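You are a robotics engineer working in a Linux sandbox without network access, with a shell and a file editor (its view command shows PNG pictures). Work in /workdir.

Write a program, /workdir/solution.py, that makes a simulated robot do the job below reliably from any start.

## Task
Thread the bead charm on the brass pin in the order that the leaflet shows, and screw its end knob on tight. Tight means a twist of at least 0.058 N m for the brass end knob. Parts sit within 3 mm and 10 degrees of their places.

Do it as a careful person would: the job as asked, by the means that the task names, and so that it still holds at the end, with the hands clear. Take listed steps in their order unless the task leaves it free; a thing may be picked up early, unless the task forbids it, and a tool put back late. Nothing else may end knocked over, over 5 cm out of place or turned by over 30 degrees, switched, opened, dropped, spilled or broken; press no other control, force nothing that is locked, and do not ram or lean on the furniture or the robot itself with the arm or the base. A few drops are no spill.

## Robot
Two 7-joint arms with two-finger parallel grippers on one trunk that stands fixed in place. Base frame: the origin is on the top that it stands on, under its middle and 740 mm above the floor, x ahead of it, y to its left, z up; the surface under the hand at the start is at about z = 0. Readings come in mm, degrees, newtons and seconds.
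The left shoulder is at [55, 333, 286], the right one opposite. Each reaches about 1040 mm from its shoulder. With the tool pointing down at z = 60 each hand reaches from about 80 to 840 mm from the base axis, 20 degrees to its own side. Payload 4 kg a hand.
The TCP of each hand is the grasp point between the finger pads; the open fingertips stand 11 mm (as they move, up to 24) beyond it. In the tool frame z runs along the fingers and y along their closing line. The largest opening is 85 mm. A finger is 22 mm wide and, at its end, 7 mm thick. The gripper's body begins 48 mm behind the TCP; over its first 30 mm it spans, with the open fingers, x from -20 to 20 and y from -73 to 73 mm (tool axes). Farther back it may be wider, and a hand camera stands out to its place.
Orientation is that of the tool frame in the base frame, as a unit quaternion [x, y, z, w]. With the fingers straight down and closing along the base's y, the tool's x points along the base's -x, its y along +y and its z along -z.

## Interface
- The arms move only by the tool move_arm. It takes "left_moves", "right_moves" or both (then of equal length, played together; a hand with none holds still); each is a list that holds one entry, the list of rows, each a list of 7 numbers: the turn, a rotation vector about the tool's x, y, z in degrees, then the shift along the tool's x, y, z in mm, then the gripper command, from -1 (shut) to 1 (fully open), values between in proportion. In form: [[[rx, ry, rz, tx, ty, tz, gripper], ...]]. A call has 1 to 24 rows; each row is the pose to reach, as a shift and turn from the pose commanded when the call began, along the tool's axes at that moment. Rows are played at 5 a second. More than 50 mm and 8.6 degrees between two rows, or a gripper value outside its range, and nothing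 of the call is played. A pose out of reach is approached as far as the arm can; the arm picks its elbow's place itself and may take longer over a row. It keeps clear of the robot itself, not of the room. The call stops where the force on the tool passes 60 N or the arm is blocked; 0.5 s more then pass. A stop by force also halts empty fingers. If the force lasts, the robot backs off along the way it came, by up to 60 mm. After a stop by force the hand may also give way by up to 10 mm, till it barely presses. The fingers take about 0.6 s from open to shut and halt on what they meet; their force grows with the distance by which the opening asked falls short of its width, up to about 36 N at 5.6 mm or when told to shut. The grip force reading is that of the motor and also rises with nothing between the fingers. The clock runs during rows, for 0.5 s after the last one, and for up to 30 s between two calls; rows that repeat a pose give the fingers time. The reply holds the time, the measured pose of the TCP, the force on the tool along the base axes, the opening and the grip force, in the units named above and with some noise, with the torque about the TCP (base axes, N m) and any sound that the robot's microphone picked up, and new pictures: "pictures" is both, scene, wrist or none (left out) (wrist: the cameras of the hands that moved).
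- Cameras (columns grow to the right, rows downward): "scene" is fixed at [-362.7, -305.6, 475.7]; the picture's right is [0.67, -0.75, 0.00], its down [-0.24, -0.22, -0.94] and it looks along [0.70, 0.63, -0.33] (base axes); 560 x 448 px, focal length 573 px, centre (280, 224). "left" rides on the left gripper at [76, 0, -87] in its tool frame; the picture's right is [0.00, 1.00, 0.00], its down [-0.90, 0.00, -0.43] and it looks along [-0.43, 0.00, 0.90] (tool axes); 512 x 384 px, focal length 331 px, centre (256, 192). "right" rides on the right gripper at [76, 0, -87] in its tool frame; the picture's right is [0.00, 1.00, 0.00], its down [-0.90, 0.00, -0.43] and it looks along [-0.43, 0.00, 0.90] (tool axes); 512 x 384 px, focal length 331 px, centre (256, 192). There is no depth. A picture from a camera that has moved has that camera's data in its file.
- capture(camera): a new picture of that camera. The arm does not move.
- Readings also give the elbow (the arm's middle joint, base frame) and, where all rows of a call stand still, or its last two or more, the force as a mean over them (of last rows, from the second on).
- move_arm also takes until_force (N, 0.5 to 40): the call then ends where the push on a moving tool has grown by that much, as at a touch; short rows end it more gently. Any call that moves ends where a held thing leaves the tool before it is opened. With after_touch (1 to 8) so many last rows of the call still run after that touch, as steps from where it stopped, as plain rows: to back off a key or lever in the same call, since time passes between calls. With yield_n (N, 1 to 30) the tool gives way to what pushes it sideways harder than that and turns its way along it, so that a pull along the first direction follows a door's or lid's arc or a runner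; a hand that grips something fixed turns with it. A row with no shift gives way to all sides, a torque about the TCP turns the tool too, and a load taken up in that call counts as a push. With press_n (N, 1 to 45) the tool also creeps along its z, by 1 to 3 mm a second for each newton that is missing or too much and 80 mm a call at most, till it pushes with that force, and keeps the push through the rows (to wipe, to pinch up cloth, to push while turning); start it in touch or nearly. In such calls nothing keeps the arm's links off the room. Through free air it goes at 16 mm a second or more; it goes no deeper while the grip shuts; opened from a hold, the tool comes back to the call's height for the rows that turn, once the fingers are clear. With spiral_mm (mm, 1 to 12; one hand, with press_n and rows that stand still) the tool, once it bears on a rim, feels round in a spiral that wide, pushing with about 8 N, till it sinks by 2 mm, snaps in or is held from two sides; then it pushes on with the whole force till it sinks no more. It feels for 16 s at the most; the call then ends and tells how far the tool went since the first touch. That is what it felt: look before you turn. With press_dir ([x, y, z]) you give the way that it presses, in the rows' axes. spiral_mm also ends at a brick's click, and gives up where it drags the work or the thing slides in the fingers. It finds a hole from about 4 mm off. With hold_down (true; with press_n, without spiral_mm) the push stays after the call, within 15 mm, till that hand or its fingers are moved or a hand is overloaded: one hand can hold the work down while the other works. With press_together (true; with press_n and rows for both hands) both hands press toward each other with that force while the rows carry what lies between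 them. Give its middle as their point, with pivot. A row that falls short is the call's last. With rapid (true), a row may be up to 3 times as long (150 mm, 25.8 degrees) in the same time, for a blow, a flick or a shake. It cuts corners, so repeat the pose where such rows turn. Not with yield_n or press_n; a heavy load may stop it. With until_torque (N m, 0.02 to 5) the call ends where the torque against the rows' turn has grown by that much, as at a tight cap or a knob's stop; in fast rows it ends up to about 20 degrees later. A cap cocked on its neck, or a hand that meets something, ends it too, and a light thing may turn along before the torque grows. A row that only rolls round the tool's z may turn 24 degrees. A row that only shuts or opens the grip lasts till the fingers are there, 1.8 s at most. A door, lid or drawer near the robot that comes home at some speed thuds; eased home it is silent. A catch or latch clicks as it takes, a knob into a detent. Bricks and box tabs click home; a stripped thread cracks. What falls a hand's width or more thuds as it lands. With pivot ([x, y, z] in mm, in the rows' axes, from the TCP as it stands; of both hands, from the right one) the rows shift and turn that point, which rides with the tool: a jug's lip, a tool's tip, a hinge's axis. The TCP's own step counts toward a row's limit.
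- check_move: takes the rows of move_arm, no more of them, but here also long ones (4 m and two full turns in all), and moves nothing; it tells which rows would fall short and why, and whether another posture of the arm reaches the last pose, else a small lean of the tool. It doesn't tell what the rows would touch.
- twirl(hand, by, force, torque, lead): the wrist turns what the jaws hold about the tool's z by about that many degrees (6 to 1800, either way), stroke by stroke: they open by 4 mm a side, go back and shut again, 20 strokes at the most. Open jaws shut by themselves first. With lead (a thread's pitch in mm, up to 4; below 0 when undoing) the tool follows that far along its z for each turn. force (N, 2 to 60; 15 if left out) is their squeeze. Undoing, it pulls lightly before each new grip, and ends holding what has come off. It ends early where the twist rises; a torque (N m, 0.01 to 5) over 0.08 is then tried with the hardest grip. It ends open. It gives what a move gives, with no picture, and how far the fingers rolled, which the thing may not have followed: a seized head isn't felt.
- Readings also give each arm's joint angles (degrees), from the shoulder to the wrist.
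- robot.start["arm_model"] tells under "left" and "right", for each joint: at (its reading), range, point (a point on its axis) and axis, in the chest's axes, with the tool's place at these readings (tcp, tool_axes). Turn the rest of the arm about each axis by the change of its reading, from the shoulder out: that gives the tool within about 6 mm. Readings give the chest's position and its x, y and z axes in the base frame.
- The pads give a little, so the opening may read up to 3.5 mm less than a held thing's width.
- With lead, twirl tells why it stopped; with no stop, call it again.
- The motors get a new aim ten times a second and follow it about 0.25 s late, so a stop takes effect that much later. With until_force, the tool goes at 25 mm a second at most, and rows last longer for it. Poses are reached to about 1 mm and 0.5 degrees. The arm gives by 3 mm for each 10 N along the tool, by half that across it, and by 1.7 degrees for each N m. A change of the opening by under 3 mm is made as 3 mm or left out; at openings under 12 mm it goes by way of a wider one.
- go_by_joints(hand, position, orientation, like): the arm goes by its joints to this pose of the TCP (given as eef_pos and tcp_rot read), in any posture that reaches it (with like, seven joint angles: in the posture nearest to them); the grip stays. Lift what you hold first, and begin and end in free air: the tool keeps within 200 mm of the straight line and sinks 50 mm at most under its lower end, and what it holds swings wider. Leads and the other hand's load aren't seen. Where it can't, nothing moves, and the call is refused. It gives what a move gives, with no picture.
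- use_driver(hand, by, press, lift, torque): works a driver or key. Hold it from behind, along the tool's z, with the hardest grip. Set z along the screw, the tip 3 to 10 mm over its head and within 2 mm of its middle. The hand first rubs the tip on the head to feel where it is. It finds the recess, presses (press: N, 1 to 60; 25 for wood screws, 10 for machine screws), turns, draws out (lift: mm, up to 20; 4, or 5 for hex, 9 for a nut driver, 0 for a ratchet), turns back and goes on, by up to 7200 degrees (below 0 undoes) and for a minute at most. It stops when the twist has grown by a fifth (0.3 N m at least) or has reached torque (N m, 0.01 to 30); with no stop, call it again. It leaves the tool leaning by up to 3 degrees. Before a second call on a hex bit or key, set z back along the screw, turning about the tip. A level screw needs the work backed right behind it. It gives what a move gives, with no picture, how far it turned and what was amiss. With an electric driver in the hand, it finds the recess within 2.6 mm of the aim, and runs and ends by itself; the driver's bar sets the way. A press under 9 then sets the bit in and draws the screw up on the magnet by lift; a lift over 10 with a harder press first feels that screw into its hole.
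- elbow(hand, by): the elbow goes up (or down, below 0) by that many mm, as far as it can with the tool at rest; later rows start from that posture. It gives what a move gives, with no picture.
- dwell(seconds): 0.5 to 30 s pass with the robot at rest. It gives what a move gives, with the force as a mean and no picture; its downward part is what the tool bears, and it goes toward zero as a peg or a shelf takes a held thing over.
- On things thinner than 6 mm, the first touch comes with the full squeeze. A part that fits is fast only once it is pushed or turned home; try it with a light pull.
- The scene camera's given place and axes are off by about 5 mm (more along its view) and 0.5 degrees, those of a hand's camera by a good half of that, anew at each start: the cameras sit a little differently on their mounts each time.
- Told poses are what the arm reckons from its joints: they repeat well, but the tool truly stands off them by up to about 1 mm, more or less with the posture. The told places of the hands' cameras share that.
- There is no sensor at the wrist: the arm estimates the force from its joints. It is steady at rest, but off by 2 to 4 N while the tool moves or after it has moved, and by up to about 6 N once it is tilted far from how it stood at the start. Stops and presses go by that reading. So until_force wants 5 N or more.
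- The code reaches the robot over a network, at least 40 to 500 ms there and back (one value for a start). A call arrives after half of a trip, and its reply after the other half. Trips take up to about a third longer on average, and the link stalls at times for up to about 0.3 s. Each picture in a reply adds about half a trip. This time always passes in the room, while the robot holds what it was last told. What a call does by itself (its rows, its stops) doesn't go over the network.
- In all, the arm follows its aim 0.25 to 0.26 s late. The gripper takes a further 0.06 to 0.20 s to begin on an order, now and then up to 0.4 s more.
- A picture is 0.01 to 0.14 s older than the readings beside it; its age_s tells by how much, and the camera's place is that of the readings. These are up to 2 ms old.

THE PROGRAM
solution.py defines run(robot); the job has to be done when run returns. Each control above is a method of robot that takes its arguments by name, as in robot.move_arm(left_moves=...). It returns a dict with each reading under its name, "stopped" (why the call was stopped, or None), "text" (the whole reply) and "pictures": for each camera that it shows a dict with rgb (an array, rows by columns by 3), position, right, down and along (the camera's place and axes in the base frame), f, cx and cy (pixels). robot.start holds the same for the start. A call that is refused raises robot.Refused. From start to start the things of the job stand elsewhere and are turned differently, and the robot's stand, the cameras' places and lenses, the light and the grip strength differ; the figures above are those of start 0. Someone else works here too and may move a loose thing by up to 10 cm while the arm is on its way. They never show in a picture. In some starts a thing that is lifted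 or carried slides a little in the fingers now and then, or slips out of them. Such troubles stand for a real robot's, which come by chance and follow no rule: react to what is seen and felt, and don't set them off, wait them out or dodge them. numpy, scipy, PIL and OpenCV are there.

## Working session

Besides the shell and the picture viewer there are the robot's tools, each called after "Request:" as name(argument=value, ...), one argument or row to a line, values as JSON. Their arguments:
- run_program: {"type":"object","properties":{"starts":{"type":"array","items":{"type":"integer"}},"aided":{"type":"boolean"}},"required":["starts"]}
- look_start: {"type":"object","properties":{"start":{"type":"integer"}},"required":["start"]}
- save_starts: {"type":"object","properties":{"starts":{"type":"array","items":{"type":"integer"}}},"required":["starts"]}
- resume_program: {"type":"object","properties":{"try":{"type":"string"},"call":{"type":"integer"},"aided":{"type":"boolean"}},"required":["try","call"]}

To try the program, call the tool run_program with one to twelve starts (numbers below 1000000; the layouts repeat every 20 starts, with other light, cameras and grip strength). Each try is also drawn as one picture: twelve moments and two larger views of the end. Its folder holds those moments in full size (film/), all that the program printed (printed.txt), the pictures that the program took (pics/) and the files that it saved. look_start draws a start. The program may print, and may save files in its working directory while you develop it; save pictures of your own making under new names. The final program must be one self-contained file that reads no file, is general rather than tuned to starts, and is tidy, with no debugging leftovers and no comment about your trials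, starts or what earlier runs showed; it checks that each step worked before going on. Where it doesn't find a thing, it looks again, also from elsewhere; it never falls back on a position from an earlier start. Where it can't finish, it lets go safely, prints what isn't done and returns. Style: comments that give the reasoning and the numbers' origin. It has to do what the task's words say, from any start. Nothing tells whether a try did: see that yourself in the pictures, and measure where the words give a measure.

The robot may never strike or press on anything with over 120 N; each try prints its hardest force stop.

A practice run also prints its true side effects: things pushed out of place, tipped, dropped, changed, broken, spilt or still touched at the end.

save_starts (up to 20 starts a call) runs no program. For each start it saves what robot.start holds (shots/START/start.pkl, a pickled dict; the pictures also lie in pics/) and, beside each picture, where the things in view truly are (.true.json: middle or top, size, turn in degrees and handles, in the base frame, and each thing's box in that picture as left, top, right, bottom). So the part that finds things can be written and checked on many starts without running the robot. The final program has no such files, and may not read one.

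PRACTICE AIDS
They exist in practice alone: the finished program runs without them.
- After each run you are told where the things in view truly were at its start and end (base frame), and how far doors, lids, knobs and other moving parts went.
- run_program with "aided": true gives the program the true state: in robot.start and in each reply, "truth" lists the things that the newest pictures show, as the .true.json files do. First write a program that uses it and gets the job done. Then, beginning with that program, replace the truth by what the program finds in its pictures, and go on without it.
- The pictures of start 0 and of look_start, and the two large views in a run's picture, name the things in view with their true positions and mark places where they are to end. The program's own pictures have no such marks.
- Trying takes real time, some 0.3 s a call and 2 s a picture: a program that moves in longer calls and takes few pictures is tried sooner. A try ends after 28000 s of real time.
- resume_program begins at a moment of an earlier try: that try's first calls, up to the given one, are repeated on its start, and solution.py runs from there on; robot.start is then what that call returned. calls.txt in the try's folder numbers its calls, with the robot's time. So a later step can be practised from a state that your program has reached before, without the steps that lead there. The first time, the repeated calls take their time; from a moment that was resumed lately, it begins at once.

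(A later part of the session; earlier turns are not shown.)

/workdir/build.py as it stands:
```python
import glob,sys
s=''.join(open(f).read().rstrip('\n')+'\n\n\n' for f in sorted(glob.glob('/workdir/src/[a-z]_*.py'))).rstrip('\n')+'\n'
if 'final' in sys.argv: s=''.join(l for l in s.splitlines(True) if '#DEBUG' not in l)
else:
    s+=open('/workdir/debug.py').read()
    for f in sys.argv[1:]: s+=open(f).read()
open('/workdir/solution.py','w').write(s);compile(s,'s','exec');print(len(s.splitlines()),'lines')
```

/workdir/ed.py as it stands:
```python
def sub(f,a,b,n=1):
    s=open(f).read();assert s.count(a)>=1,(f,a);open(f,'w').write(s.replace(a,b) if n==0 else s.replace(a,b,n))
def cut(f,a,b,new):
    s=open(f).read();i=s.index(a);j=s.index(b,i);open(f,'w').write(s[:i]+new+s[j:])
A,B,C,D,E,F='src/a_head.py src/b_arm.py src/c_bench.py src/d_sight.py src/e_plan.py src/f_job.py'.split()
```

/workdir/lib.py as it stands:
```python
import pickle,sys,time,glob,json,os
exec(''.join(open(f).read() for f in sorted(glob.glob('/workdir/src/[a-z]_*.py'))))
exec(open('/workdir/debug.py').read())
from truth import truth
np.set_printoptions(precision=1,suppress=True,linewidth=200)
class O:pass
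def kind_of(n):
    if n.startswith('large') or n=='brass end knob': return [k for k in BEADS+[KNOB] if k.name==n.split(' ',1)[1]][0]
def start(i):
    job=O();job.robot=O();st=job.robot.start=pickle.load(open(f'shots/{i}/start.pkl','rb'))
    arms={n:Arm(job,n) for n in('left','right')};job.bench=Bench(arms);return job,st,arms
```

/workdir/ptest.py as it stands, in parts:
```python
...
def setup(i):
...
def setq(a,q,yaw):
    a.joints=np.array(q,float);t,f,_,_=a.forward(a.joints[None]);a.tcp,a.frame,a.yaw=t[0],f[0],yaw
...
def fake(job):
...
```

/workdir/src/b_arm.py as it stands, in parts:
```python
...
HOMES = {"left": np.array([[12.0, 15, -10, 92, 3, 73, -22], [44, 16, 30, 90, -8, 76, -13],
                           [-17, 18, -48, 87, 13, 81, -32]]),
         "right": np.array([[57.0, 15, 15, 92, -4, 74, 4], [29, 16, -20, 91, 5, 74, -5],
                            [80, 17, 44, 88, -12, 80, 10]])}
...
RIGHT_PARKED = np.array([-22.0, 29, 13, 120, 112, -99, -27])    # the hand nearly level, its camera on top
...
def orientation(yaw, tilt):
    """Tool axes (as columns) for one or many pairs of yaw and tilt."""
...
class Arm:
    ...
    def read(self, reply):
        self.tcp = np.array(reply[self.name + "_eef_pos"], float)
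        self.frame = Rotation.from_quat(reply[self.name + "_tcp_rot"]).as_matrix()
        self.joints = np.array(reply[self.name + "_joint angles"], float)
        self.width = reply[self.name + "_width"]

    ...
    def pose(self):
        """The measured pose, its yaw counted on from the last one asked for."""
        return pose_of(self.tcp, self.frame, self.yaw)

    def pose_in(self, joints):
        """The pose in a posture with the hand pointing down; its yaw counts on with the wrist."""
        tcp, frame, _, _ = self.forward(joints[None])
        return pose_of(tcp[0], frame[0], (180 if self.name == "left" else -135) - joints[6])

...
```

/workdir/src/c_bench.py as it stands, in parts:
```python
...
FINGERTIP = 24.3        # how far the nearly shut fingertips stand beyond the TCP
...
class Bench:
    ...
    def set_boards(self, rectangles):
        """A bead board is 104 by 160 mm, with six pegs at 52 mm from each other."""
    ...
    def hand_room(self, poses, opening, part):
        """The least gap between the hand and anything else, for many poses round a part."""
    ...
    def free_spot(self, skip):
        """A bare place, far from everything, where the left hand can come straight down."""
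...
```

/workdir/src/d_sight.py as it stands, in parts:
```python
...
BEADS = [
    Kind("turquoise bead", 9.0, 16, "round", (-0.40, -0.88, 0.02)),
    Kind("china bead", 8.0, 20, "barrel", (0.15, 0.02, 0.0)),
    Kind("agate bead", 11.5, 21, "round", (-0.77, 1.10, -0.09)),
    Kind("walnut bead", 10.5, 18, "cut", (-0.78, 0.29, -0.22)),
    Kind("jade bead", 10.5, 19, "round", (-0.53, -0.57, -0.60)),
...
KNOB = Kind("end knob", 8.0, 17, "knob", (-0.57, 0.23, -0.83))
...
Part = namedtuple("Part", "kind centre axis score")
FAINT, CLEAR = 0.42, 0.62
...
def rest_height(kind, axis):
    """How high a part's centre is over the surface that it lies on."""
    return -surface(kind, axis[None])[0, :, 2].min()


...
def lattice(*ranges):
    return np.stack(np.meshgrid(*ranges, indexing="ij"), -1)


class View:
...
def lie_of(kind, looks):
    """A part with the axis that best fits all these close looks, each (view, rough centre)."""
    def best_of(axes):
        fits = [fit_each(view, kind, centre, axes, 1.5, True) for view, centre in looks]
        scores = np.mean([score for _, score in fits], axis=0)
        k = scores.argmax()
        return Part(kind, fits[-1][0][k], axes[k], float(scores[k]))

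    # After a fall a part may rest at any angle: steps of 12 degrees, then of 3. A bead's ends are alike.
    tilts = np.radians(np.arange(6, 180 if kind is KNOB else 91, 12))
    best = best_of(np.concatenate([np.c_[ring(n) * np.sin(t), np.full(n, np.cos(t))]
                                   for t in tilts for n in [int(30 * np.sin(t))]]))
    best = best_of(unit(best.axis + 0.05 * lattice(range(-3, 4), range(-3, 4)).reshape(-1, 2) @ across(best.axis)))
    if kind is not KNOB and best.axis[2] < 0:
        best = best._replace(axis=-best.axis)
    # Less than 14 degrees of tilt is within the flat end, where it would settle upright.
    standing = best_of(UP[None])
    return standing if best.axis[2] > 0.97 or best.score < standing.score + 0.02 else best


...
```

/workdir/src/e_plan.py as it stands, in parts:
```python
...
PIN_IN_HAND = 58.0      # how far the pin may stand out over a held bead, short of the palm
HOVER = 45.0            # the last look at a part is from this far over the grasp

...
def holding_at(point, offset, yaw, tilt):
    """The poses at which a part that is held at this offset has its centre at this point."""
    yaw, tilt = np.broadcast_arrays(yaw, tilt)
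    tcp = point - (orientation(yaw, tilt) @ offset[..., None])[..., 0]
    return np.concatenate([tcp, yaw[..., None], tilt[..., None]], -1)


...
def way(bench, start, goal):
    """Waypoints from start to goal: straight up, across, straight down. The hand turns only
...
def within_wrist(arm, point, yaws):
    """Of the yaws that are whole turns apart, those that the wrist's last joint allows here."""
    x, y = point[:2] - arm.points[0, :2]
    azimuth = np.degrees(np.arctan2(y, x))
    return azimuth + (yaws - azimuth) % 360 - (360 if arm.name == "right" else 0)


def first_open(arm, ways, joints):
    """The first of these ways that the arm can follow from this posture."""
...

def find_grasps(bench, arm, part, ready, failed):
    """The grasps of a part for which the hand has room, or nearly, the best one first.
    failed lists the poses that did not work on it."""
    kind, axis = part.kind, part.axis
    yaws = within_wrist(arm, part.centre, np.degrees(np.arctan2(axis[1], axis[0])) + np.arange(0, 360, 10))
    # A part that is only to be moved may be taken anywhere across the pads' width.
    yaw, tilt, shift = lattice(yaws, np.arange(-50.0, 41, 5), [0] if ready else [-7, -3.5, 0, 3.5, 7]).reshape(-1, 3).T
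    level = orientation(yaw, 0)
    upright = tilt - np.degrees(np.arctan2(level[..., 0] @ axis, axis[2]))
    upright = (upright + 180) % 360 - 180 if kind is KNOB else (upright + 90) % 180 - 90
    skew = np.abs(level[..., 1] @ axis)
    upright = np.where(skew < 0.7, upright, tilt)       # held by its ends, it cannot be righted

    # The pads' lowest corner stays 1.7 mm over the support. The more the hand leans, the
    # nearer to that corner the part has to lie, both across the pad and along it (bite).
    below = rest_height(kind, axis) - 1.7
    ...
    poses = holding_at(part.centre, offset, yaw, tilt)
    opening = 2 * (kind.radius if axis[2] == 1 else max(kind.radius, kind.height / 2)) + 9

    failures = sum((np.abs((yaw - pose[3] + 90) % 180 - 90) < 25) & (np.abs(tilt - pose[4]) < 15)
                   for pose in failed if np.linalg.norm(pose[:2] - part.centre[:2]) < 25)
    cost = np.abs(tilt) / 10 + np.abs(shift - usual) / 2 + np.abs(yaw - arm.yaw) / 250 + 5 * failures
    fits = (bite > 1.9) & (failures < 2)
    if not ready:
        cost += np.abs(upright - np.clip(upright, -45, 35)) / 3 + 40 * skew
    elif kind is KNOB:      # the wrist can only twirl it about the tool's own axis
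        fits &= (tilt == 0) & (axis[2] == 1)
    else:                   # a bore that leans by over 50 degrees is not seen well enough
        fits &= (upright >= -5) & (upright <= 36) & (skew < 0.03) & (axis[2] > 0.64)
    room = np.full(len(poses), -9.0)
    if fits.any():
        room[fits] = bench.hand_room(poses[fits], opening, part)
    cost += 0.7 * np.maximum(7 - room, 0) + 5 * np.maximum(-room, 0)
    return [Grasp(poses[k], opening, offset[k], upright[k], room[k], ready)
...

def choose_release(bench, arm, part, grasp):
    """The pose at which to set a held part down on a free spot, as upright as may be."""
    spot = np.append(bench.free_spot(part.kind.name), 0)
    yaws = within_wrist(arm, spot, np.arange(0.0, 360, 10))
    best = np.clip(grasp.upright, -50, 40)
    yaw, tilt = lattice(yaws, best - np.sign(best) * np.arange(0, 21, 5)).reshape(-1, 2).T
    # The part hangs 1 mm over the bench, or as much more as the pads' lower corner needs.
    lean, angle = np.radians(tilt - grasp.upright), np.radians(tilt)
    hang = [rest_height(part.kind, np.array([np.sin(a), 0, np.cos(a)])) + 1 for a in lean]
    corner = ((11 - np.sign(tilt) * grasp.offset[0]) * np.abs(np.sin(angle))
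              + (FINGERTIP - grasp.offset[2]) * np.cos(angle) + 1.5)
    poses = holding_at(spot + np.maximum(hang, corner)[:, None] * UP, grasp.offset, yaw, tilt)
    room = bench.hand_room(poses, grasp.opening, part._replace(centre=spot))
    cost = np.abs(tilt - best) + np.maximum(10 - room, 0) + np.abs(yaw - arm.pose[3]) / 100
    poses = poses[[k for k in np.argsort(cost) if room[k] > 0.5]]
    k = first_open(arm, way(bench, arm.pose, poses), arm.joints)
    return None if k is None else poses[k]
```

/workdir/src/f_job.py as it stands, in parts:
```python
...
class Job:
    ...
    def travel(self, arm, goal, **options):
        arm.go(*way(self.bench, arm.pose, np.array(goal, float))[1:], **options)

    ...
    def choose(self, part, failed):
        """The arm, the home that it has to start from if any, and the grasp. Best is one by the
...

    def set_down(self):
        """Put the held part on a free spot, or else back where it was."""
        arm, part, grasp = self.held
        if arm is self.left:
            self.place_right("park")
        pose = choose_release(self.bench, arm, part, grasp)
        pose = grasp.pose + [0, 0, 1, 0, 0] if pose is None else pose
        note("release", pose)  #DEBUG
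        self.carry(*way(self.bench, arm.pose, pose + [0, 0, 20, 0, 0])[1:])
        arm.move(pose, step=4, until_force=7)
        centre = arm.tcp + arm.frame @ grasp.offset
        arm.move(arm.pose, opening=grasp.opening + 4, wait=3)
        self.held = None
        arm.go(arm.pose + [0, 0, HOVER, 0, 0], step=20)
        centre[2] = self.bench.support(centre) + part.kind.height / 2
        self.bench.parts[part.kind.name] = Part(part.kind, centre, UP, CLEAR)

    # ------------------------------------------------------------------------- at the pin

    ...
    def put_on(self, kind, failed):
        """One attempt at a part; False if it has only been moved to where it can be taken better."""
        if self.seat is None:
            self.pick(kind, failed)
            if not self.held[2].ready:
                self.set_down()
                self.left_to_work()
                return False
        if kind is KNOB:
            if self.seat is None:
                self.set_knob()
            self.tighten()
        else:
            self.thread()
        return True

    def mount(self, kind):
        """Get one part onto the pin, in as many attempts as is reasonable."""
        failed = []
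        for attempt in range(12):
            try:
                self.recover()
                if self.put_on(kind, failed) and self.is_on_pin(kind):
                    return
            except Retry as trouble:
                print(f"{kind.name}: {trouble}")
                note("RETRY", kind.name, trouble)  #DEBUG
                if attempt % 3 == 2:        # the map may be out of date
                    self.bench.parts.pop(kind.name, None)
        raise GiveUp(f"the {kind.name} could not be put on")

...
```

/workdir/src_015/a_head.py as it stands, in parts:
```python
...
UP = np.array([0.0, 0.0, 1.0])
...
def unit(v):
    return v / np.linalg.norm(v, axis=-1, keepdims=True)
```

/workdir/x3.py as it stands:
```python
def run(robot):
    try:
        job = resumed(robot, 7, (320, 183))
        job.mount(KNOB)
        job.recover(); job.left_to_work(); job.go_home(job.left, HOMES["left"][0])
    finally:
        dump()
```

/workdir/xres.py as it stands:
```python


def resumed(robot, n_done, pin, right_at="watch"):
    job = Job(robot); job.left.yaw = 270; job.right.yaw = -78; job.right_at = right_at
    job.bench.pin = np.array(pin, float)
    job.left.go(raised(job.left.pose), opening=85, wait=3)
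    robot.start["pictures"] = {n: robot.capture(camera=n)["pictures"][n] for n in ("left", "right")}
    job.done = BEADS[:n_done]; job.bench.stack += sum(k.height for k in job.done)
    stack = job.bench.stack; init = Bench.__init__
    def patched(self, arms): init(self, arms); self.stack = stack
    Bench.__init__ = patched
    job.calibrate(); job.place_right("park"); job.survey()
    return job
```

```bash
cd /workdir && grep -vE " view |twirl" runs/023_start20/notes.txt | cut -c1-230 | tail -n +2
```

```text
[571] cost 0.66 0.96 142 21
[571] cost 0.76 1.03 139 20
[624] search [<end [ 271.6 -132.1    8.5]  s=0.74>] 2 0
[624] grasp left None <[ 271.6 -132.1   26.    90.     0. ] off [ 0.   0.  17.5] up 0 room 24.0 True>
[633] close [<end [ 271.2 -131.7    8.7] [-0.4   0.28 -0.87] s=0.95>] 0.75 1
[633]       truth [([272.0, -132.0, 9.0], 153)]
[633] grasp left None <[ 265.9 -128.    27.4  -35.2   40. ] off [ 7.   0.  18.5] up -110 room 9.3 False>
[644] close [<end [ 272.5 -132.    10.5] [-0.31  0.28 -0.91] s=0.89>] 0.54 2
[644]       truth [([272.0, -132.0, 9.0], 153)]
[653] release [230.66 -84.    25.55   0.   -50.  ]
[670] grasp left None <[212.8 -84.1  26.    0.    0. ] off [ 0.   0.  17.5] up 0 room 24.0 True>
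[675] close [<end [206.2 -84.5   5.3] [-1.    0.   -0.05] s=0.86>] 0.66 1
[675]       truth [([204.0, -85.0, 8.0], 90)]
[675] grasp left None <[205.  -84.5  28.3  -0.   20. ] off [ 7.  0. 19.] up -73 room 6.0 False>
[682] close [<end [205.1 -84.6   8.2] [-1.  0.  0.] s=0.82>] 0.52 2
[682]       truth [([204.0, -85.0, 8.0], 90)]
[690] release [231.03 -84.    25.55   0.   -50.  ]
[705] grasp left None <[211.4 -83.9  26.    0.    0. ] off [ 0.   0.  17.5] up 0 room 24.0 True>
[710] close [<end [204.3 -84.6   5. ] [-0.99 -0.1  -0.05] s=0.78>] 0.71 1
[710]       truth [([202.0, -85.0, 8.0], 90)]
[710] grasp left None <[202.9 -84.6  28.3   5.7  20. ] off [ 7.  0. 19.] up -73 room 10.0 False>
[716] close [<end [202.8 -84.5   8.1] [-0.9  -0.16 -0.4 ] s=0.77>] 0.57 2
[716]       truth [([202.0, -85.0, 8.0], 90)]
[716] grasp left None <[200.9 -84.7  28.4   9.8  25. ] off [ 7.   0.  18.6] up -89 room 8.1 False>
[724] close [<end [202.3 -84.6   8.5] [-0.91 -0.11 -0.41] s=0.76>] 0.56 3
[724]       truth [([202.0, -85.0, 8.0], 90)]
[733] release [230.43 -80.75  25.55  10.   -50.  ]
[748] grasp left None <[211.7 -82.8  26.   10.    0. ] off [ 0.   0.  17.5] up 0 room 24.0 True>
[753] close [<end [219.7 -81.3  13. ] [-0.77  0.4   0.5 ] s=-0.36>] 3.76 1
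[753]       truth [([242.0, -75.0, 8.0], 180)]
[753] grasp left None <[244.2 -74.6  26.   10.    0. ] off [ 0.   0.  17.5] up 0 room 24.0 True>
[759] close [<end [243.2 -74.8   8. ] [ 0.05  0.05 -1.  ] s=0.97>] 0.43 1
[759]       truth [([242.0, -75.0, 8.0], 180)]
[759] grasp left None <[247.8 -70.3  27.4 222.4  40. ] off [ 7.   0.  18.7] up -136 room 9.3 False>
[773] close [<end [242.8 -76.1   9.9] [-0.    0.06 -1.  ] s=0.98>] 0.94 2
[773]       truth [([242.0, -75.0, 8.0], 180)]
[783] release [226.44 -71.88  25.55  40.   -50.  ]
[802] grasp left None <[212.4 -84.2  26.   40.    0. ] off [ 0.   0.  17.5] up 0 room 24.0 True>
[807] close [<end [206.3 -88.3   5. ] [ 0.33  0.24 -0.91] s=0.84>] 0.88 1
[807]       truth [([204.0, -91.0, 8.0], 180)]
[807] grasp left None <[210.4 -85.5  27.4 216.   40. ] off [ 7.   0.  18.6] up -116 room 9.3 False>
[819] close [<end [205.2 -91.5  10.4] [ 0.14  0.1  -0.98] s=0.88>] 1.00 2
[819]       truth [([204.0, -91.0, 8.0], 180)]
[828] release [226.37 -71.94  25.55  40.   -50.  ]
[847] grasp left None <[212.5 -84.   26.   40.    0. ] off [ 0.   0.  17.5] up 0 room 24.0 True>
[853] close [<end [213.3 -82.8   9.2] [0.77 0.63 0.07] s=0.85>] 0.77 1
[853]       truth [([213.0, -84.0, 8.0], 90)]
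[853] grasp left None <[219.1 -78.   27.4 219.5  40. ] off [ 7.   0.  19.2] up -46 room 9.3 False>
[865] close [<end [213.9 -84.9  10.4] [-0.75 -0.66 -0.05] s=0.95>] 0.92 2
[865]       truth [([213.0, -84.0, 8.0], 90)]
[865] grasp left None <[208.5 -89.6  28.2  41.7  30. ] off [ 7.   0.  19.3] up -63 room 15.5 False>
[877] close [<end [211.2 -84.7  10. ] [-0.75 -0.66 -0.05] s=0.88>] 0.67 3
[877]       truth [([213.0, -84.0, 8.0], 90)]
[886] release [226.75 -71.63  25.55  40.   -50.  ]
[901] grasp left [ 12.  15. -10.  92.   3.  73. -22.] <[212.6 -83.9  26.   40.    0. ] off [ 0.   0.  17.5] up 0 room 24.0 True>
[904] ELBOW near wall 68.10000000000002 [-10.0, 34.2, -36.9, 108.0, -26.9, 68.8, 129.2]
[928] close [<end [214.9 -77.4  11.7]  s=-0.54>] 3.88 1
[928]       truth [([249.0, -55.0, 8.0], 90)]
[928] grasp left None <[250.6 -53.5  26.   40.    0. ] off [ 0.   0.  17.5] up 0 room 24.0 True>
[934] close [<end [250.1 -53.4   8.3] [0.77 0.63 0.07] s=0.81>] 0.70 1
[934]       truth [([249.0, -55.0, 8.0], 90)]
[934] grasp left None <[255.5 -48.9  27.4 219.5  40. ] off [ 7.   0.  19.2] up -46 room 9.3 False>
[945] close [<end [250.3 -55.4  10. ] [-0.78 -0.63 -0.05] s=0.91>] 0.76 2
[945]       truth [([249.0, -55.0, 8.0], 90)]
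[945] grasp left None <[242.5 -61.8  27.4  38.9  40. ] off [ 7.   0.  19.3] up -53 room 9.3 False>
[958] close [<end [247.8 -55.3   9.8] [-0.78 -0.63 -0.05] s=0.86>] 0.44 3
[958]       truth [([249.0, -55.0, 8.0], 90)]
[968] release [231.32 -84.    25.55   0.   -50.  ]
[983] grasp left None <[213.1 -83.8  26.    0.    0. ] off [ 0.   0.  17.5] up 0 room 24.0 True>
[988] close [<end [204.5 -80.3   4.4] [ 0.97 -0.21 -0.11] s=0.78>] 0.83 1
[988]       truth [([201.0, -80.0, 8.0], 90)]
[988] grasp left None <[207.9 -81.5  27.9 167.8  35. ] off [ 7.   0.  19.1] up -61 room 13.4 False>
[999] close [<end [201.2 -81.7   9.8] [-0.97  0.21 -0.15] s=0.85>] 0.92 2
[999]       truth [([201.0, -80.0, 8.0], 90)]
[999] grasp left None <[197.7 -81.   28.4 168.  -25. ] off [-7.   0.  18.8] up 74 room 16.3 False>
[1008] close [<end [199.2 -81.9   8.3] [-0.97  0.21 -0.15] s=0.84>] 0.69 3
[1008]       truth [([201.0, -80.0, 8.0], 90)]
[1016] release [229.48 -84.    27.19 180.    40.  ]
[1031] grasp left None <[211.9 -83.9  26.  180.    0. ] off [ 0.   0.  17.5] up 0 room 24.0 True>
[1036] close [<end [220.2 -83.2   4.6] [-0.   -0.14 -0.99] s=0.40>] 1.37 1
[1036]       truth [([230.0, -81.0, 8.0], 90)]
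[1036] grasp left None <[228.3 -82.7  26.  180.    0. ] off [ 0.   0.  17.5] up 0 room 24.0 True>
[1042] close [<end [228.4 -82.7   8.4] [-0.98 -0.11 -0.16] s=0.84>] 0.44 1
[1042]       truth [([230.0, -81.0, 8.0], 90)]
[1042] grasp left None <[226.8 -82.8  28.4   6.1  25. ] off [ 7.   0.  18.8] up -74 room 13.3 False>
[1053] close [<end [229.8 -81.    9.9] [ 0.98  0.16 -0.1 ] s=0.90>] 0.44 2
[1053]       truth [([230.0, -81.0, 8.0], 90)]
[1053] grasp left None <[238.4 -79.7  27.4 189.1  40. ] off [ 7.   0.  19.1] up -56 room 9.3 False>
[1065] close [<end [230.8 -82.1   9.6] [ 0.99  0.11 -0.1 ] s=0.82>] 1.06 3
[1065]       truth [([230.0, -81.0, 8.0], 90)]
[1074] release [195.4  -93.58  25.55 210.   -50.  ]
[1076] #191 move_arm: stopped in row 5 (left hand): the held thing left the tool; the commanded pose is now the measured one [236.0, -79.4, 222.1] 0.0
[1076] RETRY end knob the left arm did not get through: stopped in row 5 (left hand): the held thing left the tool; the commanded pose is now the measured one
[1101] search [<end [356.9  30.4  19.5]  s=0.73>] 2 0
[1101] grasp left None <[356.9  30.4  37.  150.    0. ] off [ 0.   0.  17.5] up 0 room 7.2 True>
[1120] close [<end [356.6  28.9  19.3] [-0.77 -0.64  0.04] s=0.83>] 0.68 1
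[1120]       truth [([358.0, 30.0, 19.0], 90)]
[1120] grasp left None <[347.5  21.5  38.4  39.7  40. ] off [ 3.5  0.  22.3] up -48 room 8.1 False>
[1129] close [<end [357.1  29.9  20.8] [-0.78 -0.63  0.05] s=0.78>] 0.74 2
[1129]       truth [([358.0, 30.0, 19.0], 90)]
[1139] release [226.39 -71.92  26.02  40.   -47.54]
[1154] grasp left None <[212.5 -84.5  26.   40.    0. ] off [ 0.   0.  17.5] up 0 room 24.0 True>
[1159] close [<end [213.6 -82.8   9.5]  s=0.69>] 0.59 1
[1159]       truth [([214.0, -83.0, 8.0], 0)]
[1180] aim [321.42 185.32 191.4 ] [<end [321.5 184.9 191.7]  s=0.78> <end [319.5 185.4 191.8]  s=0.76>] [[320.78 183.49 164.42] [318.53 185.48 162.31]]
[1180] met [320.54 184.97 191.87] [319.77 182.8  163.41] -2.25 0.00 [-0.36 -0.88 17.03] [ 0.   0.  17.5]
[1180]       truth [([321.0, 186.0, 192.0], 0)]
[1182] aim [322.02 186.52 196.3 ] [<end [322.4 186.1 196.6]  s=0.79> <end [320.3 186.6 196.7]  s=0.77>] [[320.75 183.06 164.63] [318.53 185.48 162.31]]
[1182] met [321.37 186.04 196.76] [319.77 182.36 163.59] -2.22 -1.12 [-0.48 -0.66 17.04] [ 0.   0.  17.5]
[1182]       truth [([322.0, 187.0, 196.0], 0)]
[1186] fed [320.4  182.82 189.13 270.     0.  ] [321.7  182.7  185.8  270.     0.24] 3.33
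[1406] on pin [319.77 182.36 165.09] [<end [318.8 182.2 165. ]  s=0.74>] [-0.52  0.25 -0.94] 0.48
[1406]       truth [([320.0, 183.0, 165.0], 0)]
[1420] cpu 127.000515118
```

```bash
cd /workdir && cat ptest.py
```

```text
from lib import *
def setup(i):
    r=O();r.start=pickle.load(open(f'shots/{i}/start.pkl','rb'));job=Job(r);b=job.bench;T=truth(i)
    b.pin=np.array([t for t in T if t['name']=='brass bead pin'][0]['centre'][:2]);b.wall=b.pin[1]+264
    lf=[t for t in T if t['name']=='leaflet'];b.leaflet=(lf[0]['centre'][0]-93 if lf else b.pin[0]+195,0)
    b.set_boards([(tuple(t['centre'][:2]),(104,160),t['yaw']) for t in T if t['name']=='bead board']+[((b.pin[0]+20,b.pin[1]-372),(230,160),0)])
    for t in T:
        k=kind_of(t['name'])
        if k:
            a=UP if t.get('tilt',0) not in range(20,160) else np.array([.6,.13,.79]);b.parts[k.name]=Part(k,np.array(t['centre']),unit(a),1)
    return job
def setq(a,q,yaw):
    a.joints=np.array(q,float);t,f,_,_=a.forward(a.joints[None]);a.tcp,a.frame,a.yaw=t[0],f[0],yaw
def watch(job,a):
    t,f,p,_=a.forward(a.joints[None]);b=job.bench
    if b.wall-p[0,3:,1].max()<60 and a.name=='left':job.log.append(f'!wall{b.wall-p[0,3:,1].max():.0f}')
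def hop(job,a,q):
    b=job.bench;t,f,p,_=a.forward(np.linspace(a.joints,q,8))
    c=np.array([lattice(*zip(lo*[1,0,1]-hi*[0,1,0],hi)).reshape(-1,3) for lo,hi in hand_boxes(36)]).reshape(-1,3)
    x,y,z=(f@c.T+t[:,:,None]).transpose(1,0,2)
    if b.wall-y.max()<15:job.log.append(f'!handwall{b.wall-y.max():.0f}')
    if z.min()<190:job.log.append(f'!low{a.name}{z.min():.0f}')
    if b.pin is not None and (b.leaflet_x(y,np.minimum(z,270))-x).min()<30:job.log.append('!leaf')
def fake(job):
    def call(name,**k):
        if name=='go_by_joints':
            a=job.bench.arms[k['hand']];hop(job,a,k['like']);setq(a,k['like'],a.yaw);job.log.append('s'+k['hand'][0]);watch(job,a);return {'stopped':None}
        if name=='move_arm':
            a=job.left if 'left_moves' in k else job.right;p0,F=a.tcp.copy(),a.frame.copy();y=a.yaw
            for r in k[a.name+'_moves'][0]:
                a.tcp=p0+F@np.array(r[3:6]);a.frame=F@Rotation.from_rotvec(r[:3],degrees=True).as_matrix();P=a.pose
                q,pts,sh=a.solve(a.joints[None],P[None]);a.joints=q[0];watch(job,a)
                if sh[0]>3 or (a.joints<a.limits[:,0]).any() or (a.joints>a.limits[:,1]).any(): job.log.append(f'!{a.name}{np.round(P)}{np.round(a.joints)}')
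            return {'stopped':None}
    job.call=call;job.log=[]
if __name__=='__main__':
  for i in map(int,sys.argv[1:]):
    t0=time.time();job=setup(i);b=job.bench;fake(job);L=job.left;L.view=lambda:1
    pin=b.pin;b.pin=None;job.place_right('park');b.pin=pin
    first=np.array([340,230,330,180,-25.]);job.go_home(L,LEFT_LOOKING);L.go(first);pre=[l for l in job.log if l[0]=='!']
    job.log=pre;job.log.append(''.join(str(job.look_from(l) or 0) for l in LOOKS[:3]))
    for kind in BEADS[:7]+[KNOB]:
        job.log.append('| '+kind.name[:3])
        if kind.name not in b.parts:continue
        for n in range(3):
            part=b.parts[kind.name]
            try:arm,g=job.hover(part,[])
            except Retry:job.log.append('XXXXX '+str(part.centre));break
            job.log.append(f"{arm.name[0]}{g.pose[4]:.0f}/r{min(9,b.hand_room(g.pose[None],g.opening,part)[0]):.0f}"+('' if g.ready else '*'))
            arm.go(g.pose);keep=arm.joints,arm.yaw,len(job.log)
            job.go_home(arm,HOMES[arm.name][0]);job.log[keep[2]:]=[l for l in job.log[keep[2]:] if l[0]=='!'];setq(arm,*keep[:2])
            job.held=arm,part,g;arm.width=2*kind.radius;del b.parts[kind.name]
            if g.ready:
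                job.travel(L,holding_at(np.append(b.pin,190),g.offset,270,g.upright));job.place_right('watch');L.go(raised(L.pose));break
            job.set_down();job.left_to_work()
        b.stack+=kind.height
    job.left_to_work();job.log.append('  '+''.join(str(job.look_from(l) or 0) for l in LOOKS))
    print(i,' '.join(job.log)[:420],f'{time.time()-t0:.0f}s',flush=True)
```

```bash
cd /workdir && python3 - <<'E'
from ed import *
sub(E,'''def find_grasps(bench''','''def low_corner(offset, tilt):
    """How far the pads' lowest corner is under a held part's centre."""
    angle = np.radians(tilt)
    return ((11 - np.sign(tilt) * offset[..., 0]) * np.abs(np.sin(angle))
            + (FINGERTIP - offset[..., 2]) * np.cos(angle))


def find_grasps(bench''')
sub(E,'''        cost += np.abs(upright - np.clip(upright, -45, 35)) / 3 + 40 * skew
''','''        # It is to be let go within 15 degrees of upright and close over the bench, or it topples.
        release = np.clip(upright, -35, 35)
        fall = low_corner(offset, release) - kind.height / 2
        cost += np.maximum(np.abs(upright - release) - 15, 0) / 3 + np.maximum(fall - 2, 0) + 40 * skew
''')
cut(E,'''    yaw, tilt = lattice(yaws, best''','''    poses = poses[[k for''','''    yaw, tilt = lattice(yaws, best - np.sign(best) * np.arange(0, 21, 5)).reshape(-1, 2).T
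    # The part hangs 0.5 mm over the bench, or as much more as the pads' lowest corner needs.
    lean = tilt - grasp.upright
    rest = np.array([rest_height(part.kind, np.array([np.sin(a), 0, np.cos(a)])) for a in np.radians(lean)])
    fall = np.maximum(low_corner(grasp.offset, tilt) - rest, 0) + 0.5
    poses = holding_at(spot + (rest + fall)[:, None] * UP, grasp.offset, yaw, tilt)
    room = bench.hand_room(poses, grasp.opening, part._replace(centre=spot))
    # A degree of lean gives it as much of a push to topple as a fall of 0.1 mm.
    cost = np.abs(lean) + 10 * fall + np.maximum(10 - room, 0) + np.abs(yaw - arm.pose[3]) / 100
''')
sub(E,'''if room[k] > 0.5]]
    k = first_open(arm, way(bench, arm.pose''','''if room[k] > 0.5]]
    k = first_open(arm, way(bench, arm.pose''')
E
cat > rt.py <<'E'
from ptest import *
# which lies of the knob can be righted in one step, at each spot
for i in map(int,sys.argv[1:]):
    job=setup(i);b=job.bench;fake(job);L=job.left;b.stack=157;job.right_at='park';setq(job.right,RIGHT_PARKED,-100)
    b.parts={n:p for n,p in b.parts.items() if p.kind in BEADS[7:]}
    s0=b.free_spot('x');print(i,b.pin,'free',s0)
    for spot in [s0]+[np.array([x,s0[1]]) for x in (270,330,390)]:
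        row=''
        for a in range(0,360,30):
            setq(L,HOMES['left'][0],0);L.yaw=L.pose_in(L.joints)[3]
            p=Part(KNOB,np.array([*spot,7.9]),np.array([np.cos(np.radians(a)),np.sin(np.radians(a)),0]),1);b.parts[KNOB.name]=p
            arm,home,g=job.choose(p,[])
            if arm is not L: row+='      right';continue
            if home is not None: setq(L,home,L.pose_in(home)[3])
            job.travel(L,g.pose);r=choose_release(b,L,p,g)
            fall=(r[:3]+orientation(r[3],r[4])@g.offset)[2]-rest_height(KNOB,np.array([np.sin(np.radians(r[4]-g.upright)),0,np.cos(np.radians(r[4]-g.upright))]))
            row+=f' {g.pose[4]:3.0f}/{abs(r[4]-g.upright):2.0f}/{fall:3.1f}'
        print(spot,row,flush=True)
E
python3 rt.py 0 6
```

```text
0 [320. 183.] free [190. -47.]Traceback (most recent call last):
  File "/workdir/rt.py", line 16, in <module>
    fall=(r[:3]+orientation(r[3],r[4])@g.offset)[2]-rest_height(KNOB,np.array([np.sin(np.radians(r[4]-g.upright)),0,np.cos(np.radians(r[4]-g.upright))]))
          ~^^^^
TypeError: 'NoneType' object is not subscriptable
```

```bash
cd /workdir && python3 - <<'E'
s=open('rt.py').read()
s=s.replace("            fall=","            if r is None: row+=f' {g.pose[4]:3.0f}/ none ';continue\n            fall=")
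s=s.replace("    s0=b.free","    b.set_boards([((b.pin[0]+10,b.pin[1]+d),(104,160),90) for d in (-135,135)]+[((b.pin[0]+20,b.pin[1]-415),(230,160),0)])\n    s0=b.free")
open('rt.py','w').write(s)
E
python3 rt.py 0 6
```

```text
0 [320. 183.] free [210. -77.]
[210. -77.]   35/25/0.5  35/20/1.0  35/25/0.5  40/ none  -20/45/0.5 -25/35/0.8 -25/35/0.8 -35/20/1.0  30/30/0.5  30/30/0.5 -25/35/0.8  25/35/0.8
[270. -77.]   35/25/0.5  35/20/1.0  35/25/0.5 -35/ none  -35/25/0.5 -35/25/0.5 -35/20/1.0 -35/20/1.0 -25/35/0.8   0/50/2.5   5/55/0.7  15/45/1.8
[330. -77.]   35/25/0.5  35/20/1.0  35/25/0.5 -35/25/0.5 -35/25/0.5 -35/25/0.5 -35/20/1.0 -20/45/0.5 -20/45/0.5 -10/45/0.6   5/55/0.7  10/45/0.6
[390. -77.]   35/25/0.5  35/20/1.0  35/25/0.5 -35/25/0.5 -35/25/0.5 -35/25/0.5 -35/20/1.0 -20/45/0.5 -10/45/0.6  -5/55/0.7  -5/55/0.5  20/40/1.3
6 [270. 283.] free [210.  23.]
[210.  23.]   35/25/0.5  35/25/0.5  35/25/0.5 -20/45/0.5 -15/ none   20/25/0.5 -20/45/0.5 -15/50/0.8  25/35/0.8   0/50/2.5   5/55/0.7  20/40/1.3
[270.  23.]   35/25/0.5  35/25/0.5  35/25/0.5 -25/ none  -20/45/0.5 -25/35/0.8  30/30/0.5 -20/45/0.5 -15/50/0.8   0/50/2.5   5/55/0.7  20/40/1.3
[330.  23.]   35/25/0.5  35/25/0.5  35/25/0.5  35/25/0.5 -30/30/0.5 -30/30/0.5  35/20/1.0 -20/45/0.5 -20/45/0.5  -5/55/0.7   5/55/0.7  20/40/1.3
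[390.  23.]  -35/25/0.5 -35/25/0.5  35/25/0.5  35/25/0.5 -30/30/0.5 -30/30/0.5 -35/20/1.0 -25/35/0.8 -20/45/0.5 -20/45/0.5  25/35/0.8  20/40/1.3
```

```bash
cd /workdir && python3 - <<'E'
from ed import *
cut(E,'''        # It is to be let go within 15''','''    elif kind is KNOB:''','''        # It has to be let go near a stable lie and close over the bench, or it topples:
        # upright if the hand can lean that far, and else on its side for the time being.
        rights = np.abs(upright) < 58
        stable = np.where(rights, upright, upright - 90 * np.sign(upright))
        release = np.clip(stable, -35, 35)
        fall = np.maximum(low_corner(offset, release) - kind.height / 2 - 3, 0)
        cost += 12 * ~rights + np.maximum(np.abs(stable - release) - 12, 0) / 2 + fall + 40 * skew
''')
sub(E,'''    yaw, tilt, shift = lattice(yaws, np.arange(-50.0, 41, 5), [0] if ready else [-7, -3.5, 0, 3.5, 7]).reshape(-1, 3).T
''','''    shifts = [0] if ready else np.linspace(-7, 7, 7)
    yaw, tilt, shift = lattice(yaws, TILTS, shifts).reshape(-1, 3).T
''')
sub(E,'''HOVER = 45.0 ''','''TILTS = np.arange(-50.0, 41, 5)     # at more, the palm or the camera comes down to the bench
HOVER = 45.0 ''')
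s=open(E).read();s=s[:s.index('def choose_release')]+'''def choose_release(bench, arm, part, grasp):
    """The pose at which to set a held part down on a free spot: upright, or else on its side,
    with its top to where the hand has most room to lean over and right it the next time."""
    spot = np.append(bench.free_spot(part.kind.name), 0)
    yaw, tilt = lattice(within_wrist(arm, spot, np.arange(0.0, 360, 10)), TILTS).reshape(-1, 2).T
    axes = orientation(yaw, tilt) @ (part.axis @ orientation(*grasp.pose[3:]))
    # The part hangs 0.7 mm over the bench, or as much more as the pads' lowest corner needs.
    rest = np.array([rest_height(part.kind, axis) for axis in axes])
    fall = np.maximum(low_corner(grasp.offset, tilt) - rest, 0) + 0.7
    poses = holding_at(spot + (rest + fall)[:, None] * UP, grasp.offset, yaw, tilt)
    room = bench.hand_room(poses, grasp.opening, part._replace(centre=spot))
    along = np.clip(axes @ np.c_[UP, unit(np.array([2.0, 1, 0]))], -1, 1)
    lean, off_side = np.degrees(np.arccos(along if part.kind is KNOB else np.abs(along))).T
    # The knob's foot rights it from up to 32 degrees; a fall of 1 mm unsettles it about as much as 4.
    cost = np.where(lean < 26, lean, 70 + off_side) + 4 * fall
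    cost += np.maximum(10 - room, 0) + np.abs(yaw - arm.pose[3]) / 100
    poses = poses[[k for k in np.argsort(cost) if room[k] > 0.5]]
    k = first_open(arm, way(bench, arm.pose, poses), arm.joints)
    return None if k is None else poses[k]
''';open(E,'w').write(s)
sub(D,'''    if kind is not KNOB and best.axis[2] < 0:
        best = best._replace(axis=-best.axis)
''','''    if kind is not KNOB and best.axis[2] < 0:
        best = best._replace(axis=-best.axis)
    if kind is KNOB and abs(best.axis[2]) < 0.45:       # it can only be lying level on its band
        best = best_of(unit(best.axis * [1, 1, 0])[None])
''')
sub(F,"for attempt in range(12):","for attempt in range(15):")
s=open('rt.py').read()
i=s.index('            fall=');j=s.index('        print(spot')
s=s[:i]+'''            ax=orientation(r[3],r[4])@(p.axis@orientation(*g.pose[3:]));fall=(r[:3]+orientation(r[3],r[4])@g.offset)[2]-rest_height(KNOB,ax)
            row+=f' {g.pose[4]:3.0f}/{np.degrees(np.arccos(ax[2])):3.0f}/{fall:3.1f}'+(f'@{np.degrees(np.arctan2(ax[1],ax[0])):<4.0f}' if ax[2]<.8 else '     ')
'''+s[j:]
s=s.replace("(270,330,390)","(330,)").replace("range(0,360,30)","range(0,360,45)")
s=s.replace("    for spot in","    for T in (90,153,180):\n      T=np.radians(T)\n      for spot in").replace("np.array([np.cos(np.radians(a)),np.sin(np.radians(a)),0])","np.array([np.sin(T)*np.cos(np.radians(a)),np.sin(T)*np.sin(np.radians(a)),np.cos(T)])")
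s=s.replace("b.parts[KNOB.name]=p","p.centre[2]=rest_height(KNOB,p.axis);b.parts[KNOB.name]=p")
open('rt.py','w').write(s)
E
time python3 rt.py 0 6
```

```text
0 [320. 183.] free [210. -77.]
[210. -77.]  -45/ 15/1.1      -45/ 15/1.1       40/ none    0/ 90/0.7@30     0/ 90/0.7@30    35/ 15/3.7        0/ 90/0.7@30     0/ 90/0.7@30  
[330. -77.]  -45/ 15/1.1      -45/ 15/1.1       40/ 15/2.5       40/ 20/1.2      -40/ 15/2.4        0/ 90/0.7@30     0/ 90/0.7@30     0/ 90/0.7@30  
[210. -77.]   20/ 93/4.5@30    20/ 93/4.5@30   -20/ 98/3.6@30   -20/ none  -20/ 98/3.6@30   -20/ 98/3.6@30    20/ 98/3.6@30   -20/ 98/3.6@30  
[330. -77.]   20/ 93/4.5@30    20/ 93/4.5@30   -20/ 98/3.6@30   -20/ 98/3.6@30   -20/ 98/3.6@30   -20/ 98/3.6@30   -10/103/5.1@30   -10/103/5.1@30  
[210. -77.]  -45/100/4.0@30   -45/100/4.0@30   -45/100/4.0@30   -45/100/4.0@30   -45/100/4.0@30   -45/100/4.0@30   -45/100/4.0@30   -45/100/4.0@30  
[330. -77.]  -45/100/4.0@30   -45/100/4.0@30   -45/100/4.0@30   -45/100/4.0@30   -45/100/4.0@30   -45/100/4.0@30   -45/100/4.0@30   -45/100/4.0@30  
6 [270. 283.] free [210.  23.]
[210.  23.]  -45/ 15/1.1       40/ 10/3.7        0/ 90/0.7@30     0/ 90/0.7@30     0/ 90/0.7@30     0/ 90/0.7@30     0/ 90/0.7@30     0/ 90/0.7@30  
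[330.  23.]  -45/ 15/1.1      -45/ 15/1.1       40/ 10/3.7        0/ 90/0.7@30    40/ 10/3.7        0/ 90/0.7@30     0/ 90/0.7@30     0/ 90/0.7@30  
[210.  23.]   20/118/0.7@30    20/118/0.7@30   -20/118/0.7@40   -10/128/0.7@40   -20/118/0.7@40    15/128/0.7@30     5/128/1.3@-0    15/123/0.7@25  
[330.  23.]   20/118/0.7@30    20/118/0.7@30   -20/118/0.7@40   -20/118/0.7@40   -20/118/0.7@40   -20/118/0.7@40   -15/123/0.7@45    20/118/0.7@30  
[210.  23.]  -45/120/0.7@40   -45/120/0.7@40   -45/120/0.7@40   -45/120/0.7@40   -45/120/0.7@40   -45/120/0.7@40   -45/120/0.7@40   -45/120/0.7@40  
[330.  23.]  -45/120/0.7@40   -45/120/0.7@40   -45/120/0.7@40   -45/120/0.7@40   -45/120/0.7@40   -45/120/0.7@40   -45/120/0.7@40   -45/120/0.7@40  
real	1m41.619s
user	1m40.807s
sys	0m0.889s
```

```bash
cd /workdir && python3 - <<'E'
from ed import *
sub(E,"np.where(lean < 26, lean, 70 + off_side) + 4 * fall","np.where(lean < 26, lean, 60 + np.abs(lean - 90) + bearing / 8) + 4 * fall")
sub(E,"lean, off_side = ","lean, bearing = ")
sub(F,'''    def set_down(self):
        """Put the held part on a free spot, or else back where it was."""''','''    def set_down(self):
        """Put the held part on a free spot and return True, or else put it back where it was."""''')
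sub(F,'''        pose = choose_release(self.bench, arm, part, grasp)
        pose = grasp.pose + [0, 0, 1, 0, 0] if pose is None else pose
''','''        free = choose_release(self.bench, arm, part, grasp)
        pose = grasp.pose + [0, 0, 1, 0, 0] if free is None else free
''')
sub(F,'''Part(part.kind, centre, UP, CLEAR)
''','''Part(part.kind, centre, UP, CLEAR)
        return free is not None
''')
sub(F,'''            if not self.held[2].ready:
                self.set_down()
''','''            grasp = self.held[2]
            if not grasp.ready:
                if not self.set_down():
                    failed += [grasp.pose] * 2
''')
E
python3 rt.py 6 & python3 build.py xres.py x3.py; wait
```

```text
1532 lines
6 [270. 283.] free [210.  23.]
[210.  23.]  -45/ 15/1.1       40/ 10/3.7        0/ 90/0.7@30     0/ 90/0.7@30     0/ 90/0.7@30     0/ 90/0.7@30     0/ 90/0.7@30     0/ 90/0.7@30  
[330.  23.]  -45/ 15/1.1      -45/ 15/1.1       40/ 10/3.7        0/ 90/0.7@30    40/ 10/3.7        0/ 90/0.7@30     0/ 90/0.7@30     0/ 90/0.7@30  
[210.  23.]   20/113/0.7@-0    20/113/0.7@10   -20/113/0.7@60   -10/123/1.7@60   -20/113/0.7@60    15/118/1.3@-10    5/123/2.1@-20   15/113/2.2@-25 
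[330.  23.]   20/113/0.7@-0    20/113/0.7@10   -20/113/0.7@60   -20/113/0.7@60   -20/113/0.7@60   -20/113/0.7@60   -15/118/1.3@65    20/108/1.7@-20 
[210.  23.]  -45/115/0.7@60   -45/115/0.7@60   -45/115/0.7@60   -45/115/0.7@60   -45/115/0.7@60   -45/115/0.7@60   -45/115/0.7@60   -45/115/0.7@60  
[330.  23.]  -45/115/0.7@60   -45/115/0.7@60   -45/115/0.7@60   -45/115/0.7@60   -45/115/0.7@60   -45/115/0.7@60   -45/115/0.7@60   -45/115/0.7@60  
```

Request:
resume_program(
  try="017_start20",
  call=220,
  aided=true,
)

```text
start 20: the program ran to its end; ended at 1145 s after 186 calls; force stops 0; side effects: none; picture: runs/024_start20/film.png
truly, at the start (base frame, mm): large turquoise bead middle [187.0, 131.0, 8.0], turned 49.0 degrees; large china bead middle [322.0, 401.0, 10.0], turned 69.0 degrees; large agate bead middle [473.0, 78.0, 11.0], turned 89.0 degrees; large walnut bead middle [264.0, 217.0, 9.0], turned 175.0 degrees; large jade bead middle [260.0, 174.0, 10.0], turned 163.0 degrees; large amber bead middle [193.0, 242.0, 9.0], turned -79.0 degrees; large obsidian bead middle [220.0, 369.0, 7.0], turned -82.0 degrees; brass end knob middle [472.0, 113.0, 8.0], turned 148.0 degrees; large glass bead middle [278.0, 292.0, 21.0], turned -90.0 degrees; brass bead pin middle [320.0, 183.0, 86.0], turned -90.0 degrees; bead board middle [330.0, 318.0, 8.0], turned -90.0 degrees; large amethyst bead middle [382.0, 344.0, 19.0], turned -90.0 degrees; large quartz bead middle [278.0, 74.0, 21.0], turned -90.0 degrees; bead board middle [330.0, 48.0, 8.0], turned -90.0 degrees; leaflet middle [613.0, 144.0, 133.0], turned -93.0 degrees; bobbin spindle middle [315.0, -186.0, 47.0], turned -90.0 degrees
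truly, at the end (base frame, mm): large turquoise bead middle [321.0, 183.0, 37.0], turned -128.0 degrees; large china bead middle [321.0, 183.0, 55.0], turned -122.0 degrees; large agate bead middle [321.0, 183.0, 76.0], turned 88.0 degrees; large walnut bead middle [321.0, 183.0, 95.0], turned 48.0 degrees; large jade bead middle [321.0, 183.0, 114.0], turned 24.0 degrees; large amber bead middle [321.0, 183.0, 132.0], turned 0.0 degrees; large obsidian bead middle [321.0, 183.0, 149.0], turned 36.0 degrees; brass end knob middle [320.0, 183.0, 165.0], turned -151.0 degrees; leaflet middle [613.0, 144.0, 133.0], turned -93.0 degrees; brass bead pin middle [320.0, 183.0, 86.0], turned -90.0 degrees; large amethyst bead middle [382.0, 344.0, 19.0], turned -90.0 degrees; bead board middle [330.0, 318.0, 8.0], turned -90.0 degrees; large glass bead middle [278.0, 292.0, 21.0], turned -90.0 degrees; spooler parts board middle [355.0, -232.0, 12.0], turned -90.0 degrees; large quartz bead middle [278.0, 74.0, 21.0], turned -90.0 degrees; bead board middle [330.0, 48.0, 8.0], turned -90.0 degrees
end knob: the fingers met something on the way down
```

```bash
cd /workdir && grep -vE " view |twirl" runs/024_start20/notes.txt | cut -c1-200 | tail -n +4
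```

```text
[637] search [<end [ 271.6 -132.     8.5]  s=0.73>] 2 0
[637] grasp left None <[ 271.6 -132.    26.    90.     0. ] off [ 0.   0.  17.5] up 0 room 24.0 True>
[646] close [<end [ 271.2 -131.6    8.7] [-0.36  0.29 -0.89] s=0.95>] 0.83 1
[646]       truth [([272.0, -132.0, 9.0], 153)]
[646] grasp left None <[ 269.1 -129.8   28.   140.8  -15. ] off [-2.3  0.  19.4] up 138 room 20.8 False>
[656] close [<end [ 271.4 -133.2    8.4] [-0.3   0.21 -0.93] s=0.97>] 0.51 2
[656]       truth [([272.0, -132.0, 9.0], 153)]
[662] #31 move_arm: stopped in row 7 (left hand): the force on the tool changed by as much as was asked; the commanded pose now li [267.9, -131.4, 32.8] 24.8
[662] RETRY end knob the fingers met something on the way down
[665] grasp left None <[ 266.6 -129.8   28.2  144.8  -30. ] off [-4.7  0.  20. ] up 129 room 15.5 False>
[670] close [<end [ 271.1 -133.4    8.6] [-0.29  0.2  -0.94] s=0.97>] 0.33 1
[670]       truth [([272.0, -132.0, 9.0], 153)]
[679] release [197.78 -90.63  26.91  30.    35.  ]
[697] grasp left None <[211.4 -83.1  26.   30.    0. ] off [ 0.   0.  17.5] up 0 room 24.0 True>
[702] close [<end [218.2 -78.2  13.1] [-0.3  -0.26 -0.92] s=0.78>] 0.49 1
[702]       truth [([222.0, -76.0, 8.0], 180)]
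[702] grasp left None <[216.9 -80.   28.3  40.8  20. ] off [ 2.3  0.  20.1] up -137 room 19.3 False>
[709] close [<end [221.1 -75.9   9.6] [-0.1  -0.09 -0.99] s=0.87>] 0.59 2
[709]       truth [([222.0, -76.0, 8.0], 180)]
[709] grasp left None <[215.9 -80.5  27.9  41.5  35. ] off [ 4.7  0.  20.4] up -137 room 12.2 False>
[716] close [<end [221.9 -75.4   8.5] [-0.1  -0.09 -0.99] s=0.92>] 0.56 3
[716]       truth [([222.0, -76.0, 8.0], 180)]
[724] release [196.55 -91.34  26.39 210.   -40.  ]
[742] grasp left None <[210.8 -82.8  26.  210.    0. ] off [ 0.   0.  17.5] up 0 room 24.0 True>
[747] close [<end [207.7 -85.7  10.7] [-0.86 -0.51  0.  ] s=0.78>] 0.52 1
[747]       truth [([208.0, -84.0, 8.0], 90)]
[747] grasp left None <[196.  -92.6  26.7 210.7 -45. ] off [-4.7  0.  21.8] up 45 room 8.6 False>
[755] close [<end [206.9 -85.9   8. ] [-0.86 -0.5  -0.  ] s=0.79>] 0.51 2
[755]       truth [([208.0, -84.0, 8.0], 90)]
[763] release [223.96 -75.52  27.24 210.    30.  ]
[779] grasp left None <[211.2 -82.6  26.  210.    0. ] off [ 0.   0.  17.5] up 0 room 24.0 True>
[783] close [<end [213.2 -81.9   7.5] [ 0.05  0.   -1.  ] s=1.03>] 0.58 1
[783]       truth [([214.0, -80.0, 8.0], 180)]
[783] grasp left None <[223.3 -81.6  27.4 180.   40. ] off [ 4.7  0.  20.7] up -137 room 9.3 False>
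[792] close [<end [213.1 -81.2   9.4] [-0.04  0.05 -1.  ] s=1.03>] 0.93 2
[792]       truth [([214.0, -80.0, 8.0], 180)]
[800] release [195.14 -88.77  26.39 200.   -40.  ]
[816] grasp left None <[210.8 -82.4  26.  200.    0. ] off [ 0.   0.  17.5] up 0 room 24.0 True>
[820] close [<end [210.4 -89.7  10.2] [ 0.93  0.36 -0.  ] s=0.82>] 0.27 1
[820]       truth [([210.0, -88.0, 8.0], 90)]
[820] grasp left None <[220.6 -85.8  26.7  21.2 -45. ] off [-4.7  0.  21.8] up 45 room 8.6 False>
[833] close [<end [209.3 -88.3   7.8] [-0.93 -0.36 -0.  ] s=0.79>] 0.85 2
[833]       truth [([210.0, -88.0, 8.0], 90)]
[833] grasp left None <[204.2 -90.3  27.9  21.3  35. ] off [ 7.   0.  19.5] up -55 room 13.4 False>
[842] close [<end [210.1 -87.9   9.2] [ 0.93  0.36 -0.  ] s=0.90>] 0.26 3
[842]       truth [([210.0, -88.0, 8.0], 90)]
[842] grasp left None <[221.2 -83.6  27.4  21.2 -40. ] off [-4.7  0.  21.5] up 50 room 11.1 False>
[854] close [<end [210.2 -87.9   8. ] [ 0.93  0.36 -0.  ] s=0.86>] 0.83 4
[854]       truth [([210.0, -88.0, 8.0], 90)]
[862] release [195.82 -88.52  26.91  20.    35.  ]
[877] grasp left None <[211.4 -82.6  26.   20.    0. ] off [ 0.   0.  17.5] up 0 room 24.0 True>
[882] close [<end [209.8 -81.2   8. ]  s=0.69>] 0.63 1
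[882]       truth [([209.0, -82.0, 8.0], 0)]
[905] aim [320.7 187.6 190.9] [<end [321.3 187.6 190.9]  s=0.78> <end [319.  187.9 191.9]  s=0.76>] [[320.73 183.   165.32] [318.29 186.35 161.85]]
[905] met [320.14 188.15 191.81] [319.68 181.9  163.69] -2.45 0.00 [ 0.55 -0.56 16.59] [ 0.   0.  17.5]
[905]       truth [([320.0, 189.0, 191.0], 1)]
[906] aim [320.6 186.6 196.1] [<end [321.1 186.7 196. ]  s=0.79> <end [319.3 186.7 196.6]  s=0.75>] [[320.49 183.18 165.11] [318.29 186.35 161.85]]
[906] met [320.17 186.95 196.53] [319.55 182.2  163.57] -2.21 -1.22 [ 0.35 -0.43 17.07] [ 0.   0.  17.5]
[906]       truth [([321.0, 188.0, 196.0], 1)]
[912] #136 move_arm: stopped in row 6 (left hand): the force on the tool changed by as much as was asked; the commanded pose now li [320.1, 181.9, 186.0] 16.0
[912] fed [319.98 181.85 189.14 270.     0.  ] [320.1 181.9 186.  270.   -0. ] 3.14
[1132] on pin [319.55 182.2  165.07] [<end [318.8 182.2 165.1]  s=0.74>] [-0.53  0.25 -0.96] 0.53
[1132]       truth [([320.0, 183.0, 165.0], 0)]
[1145] cpu 92.888795866
```

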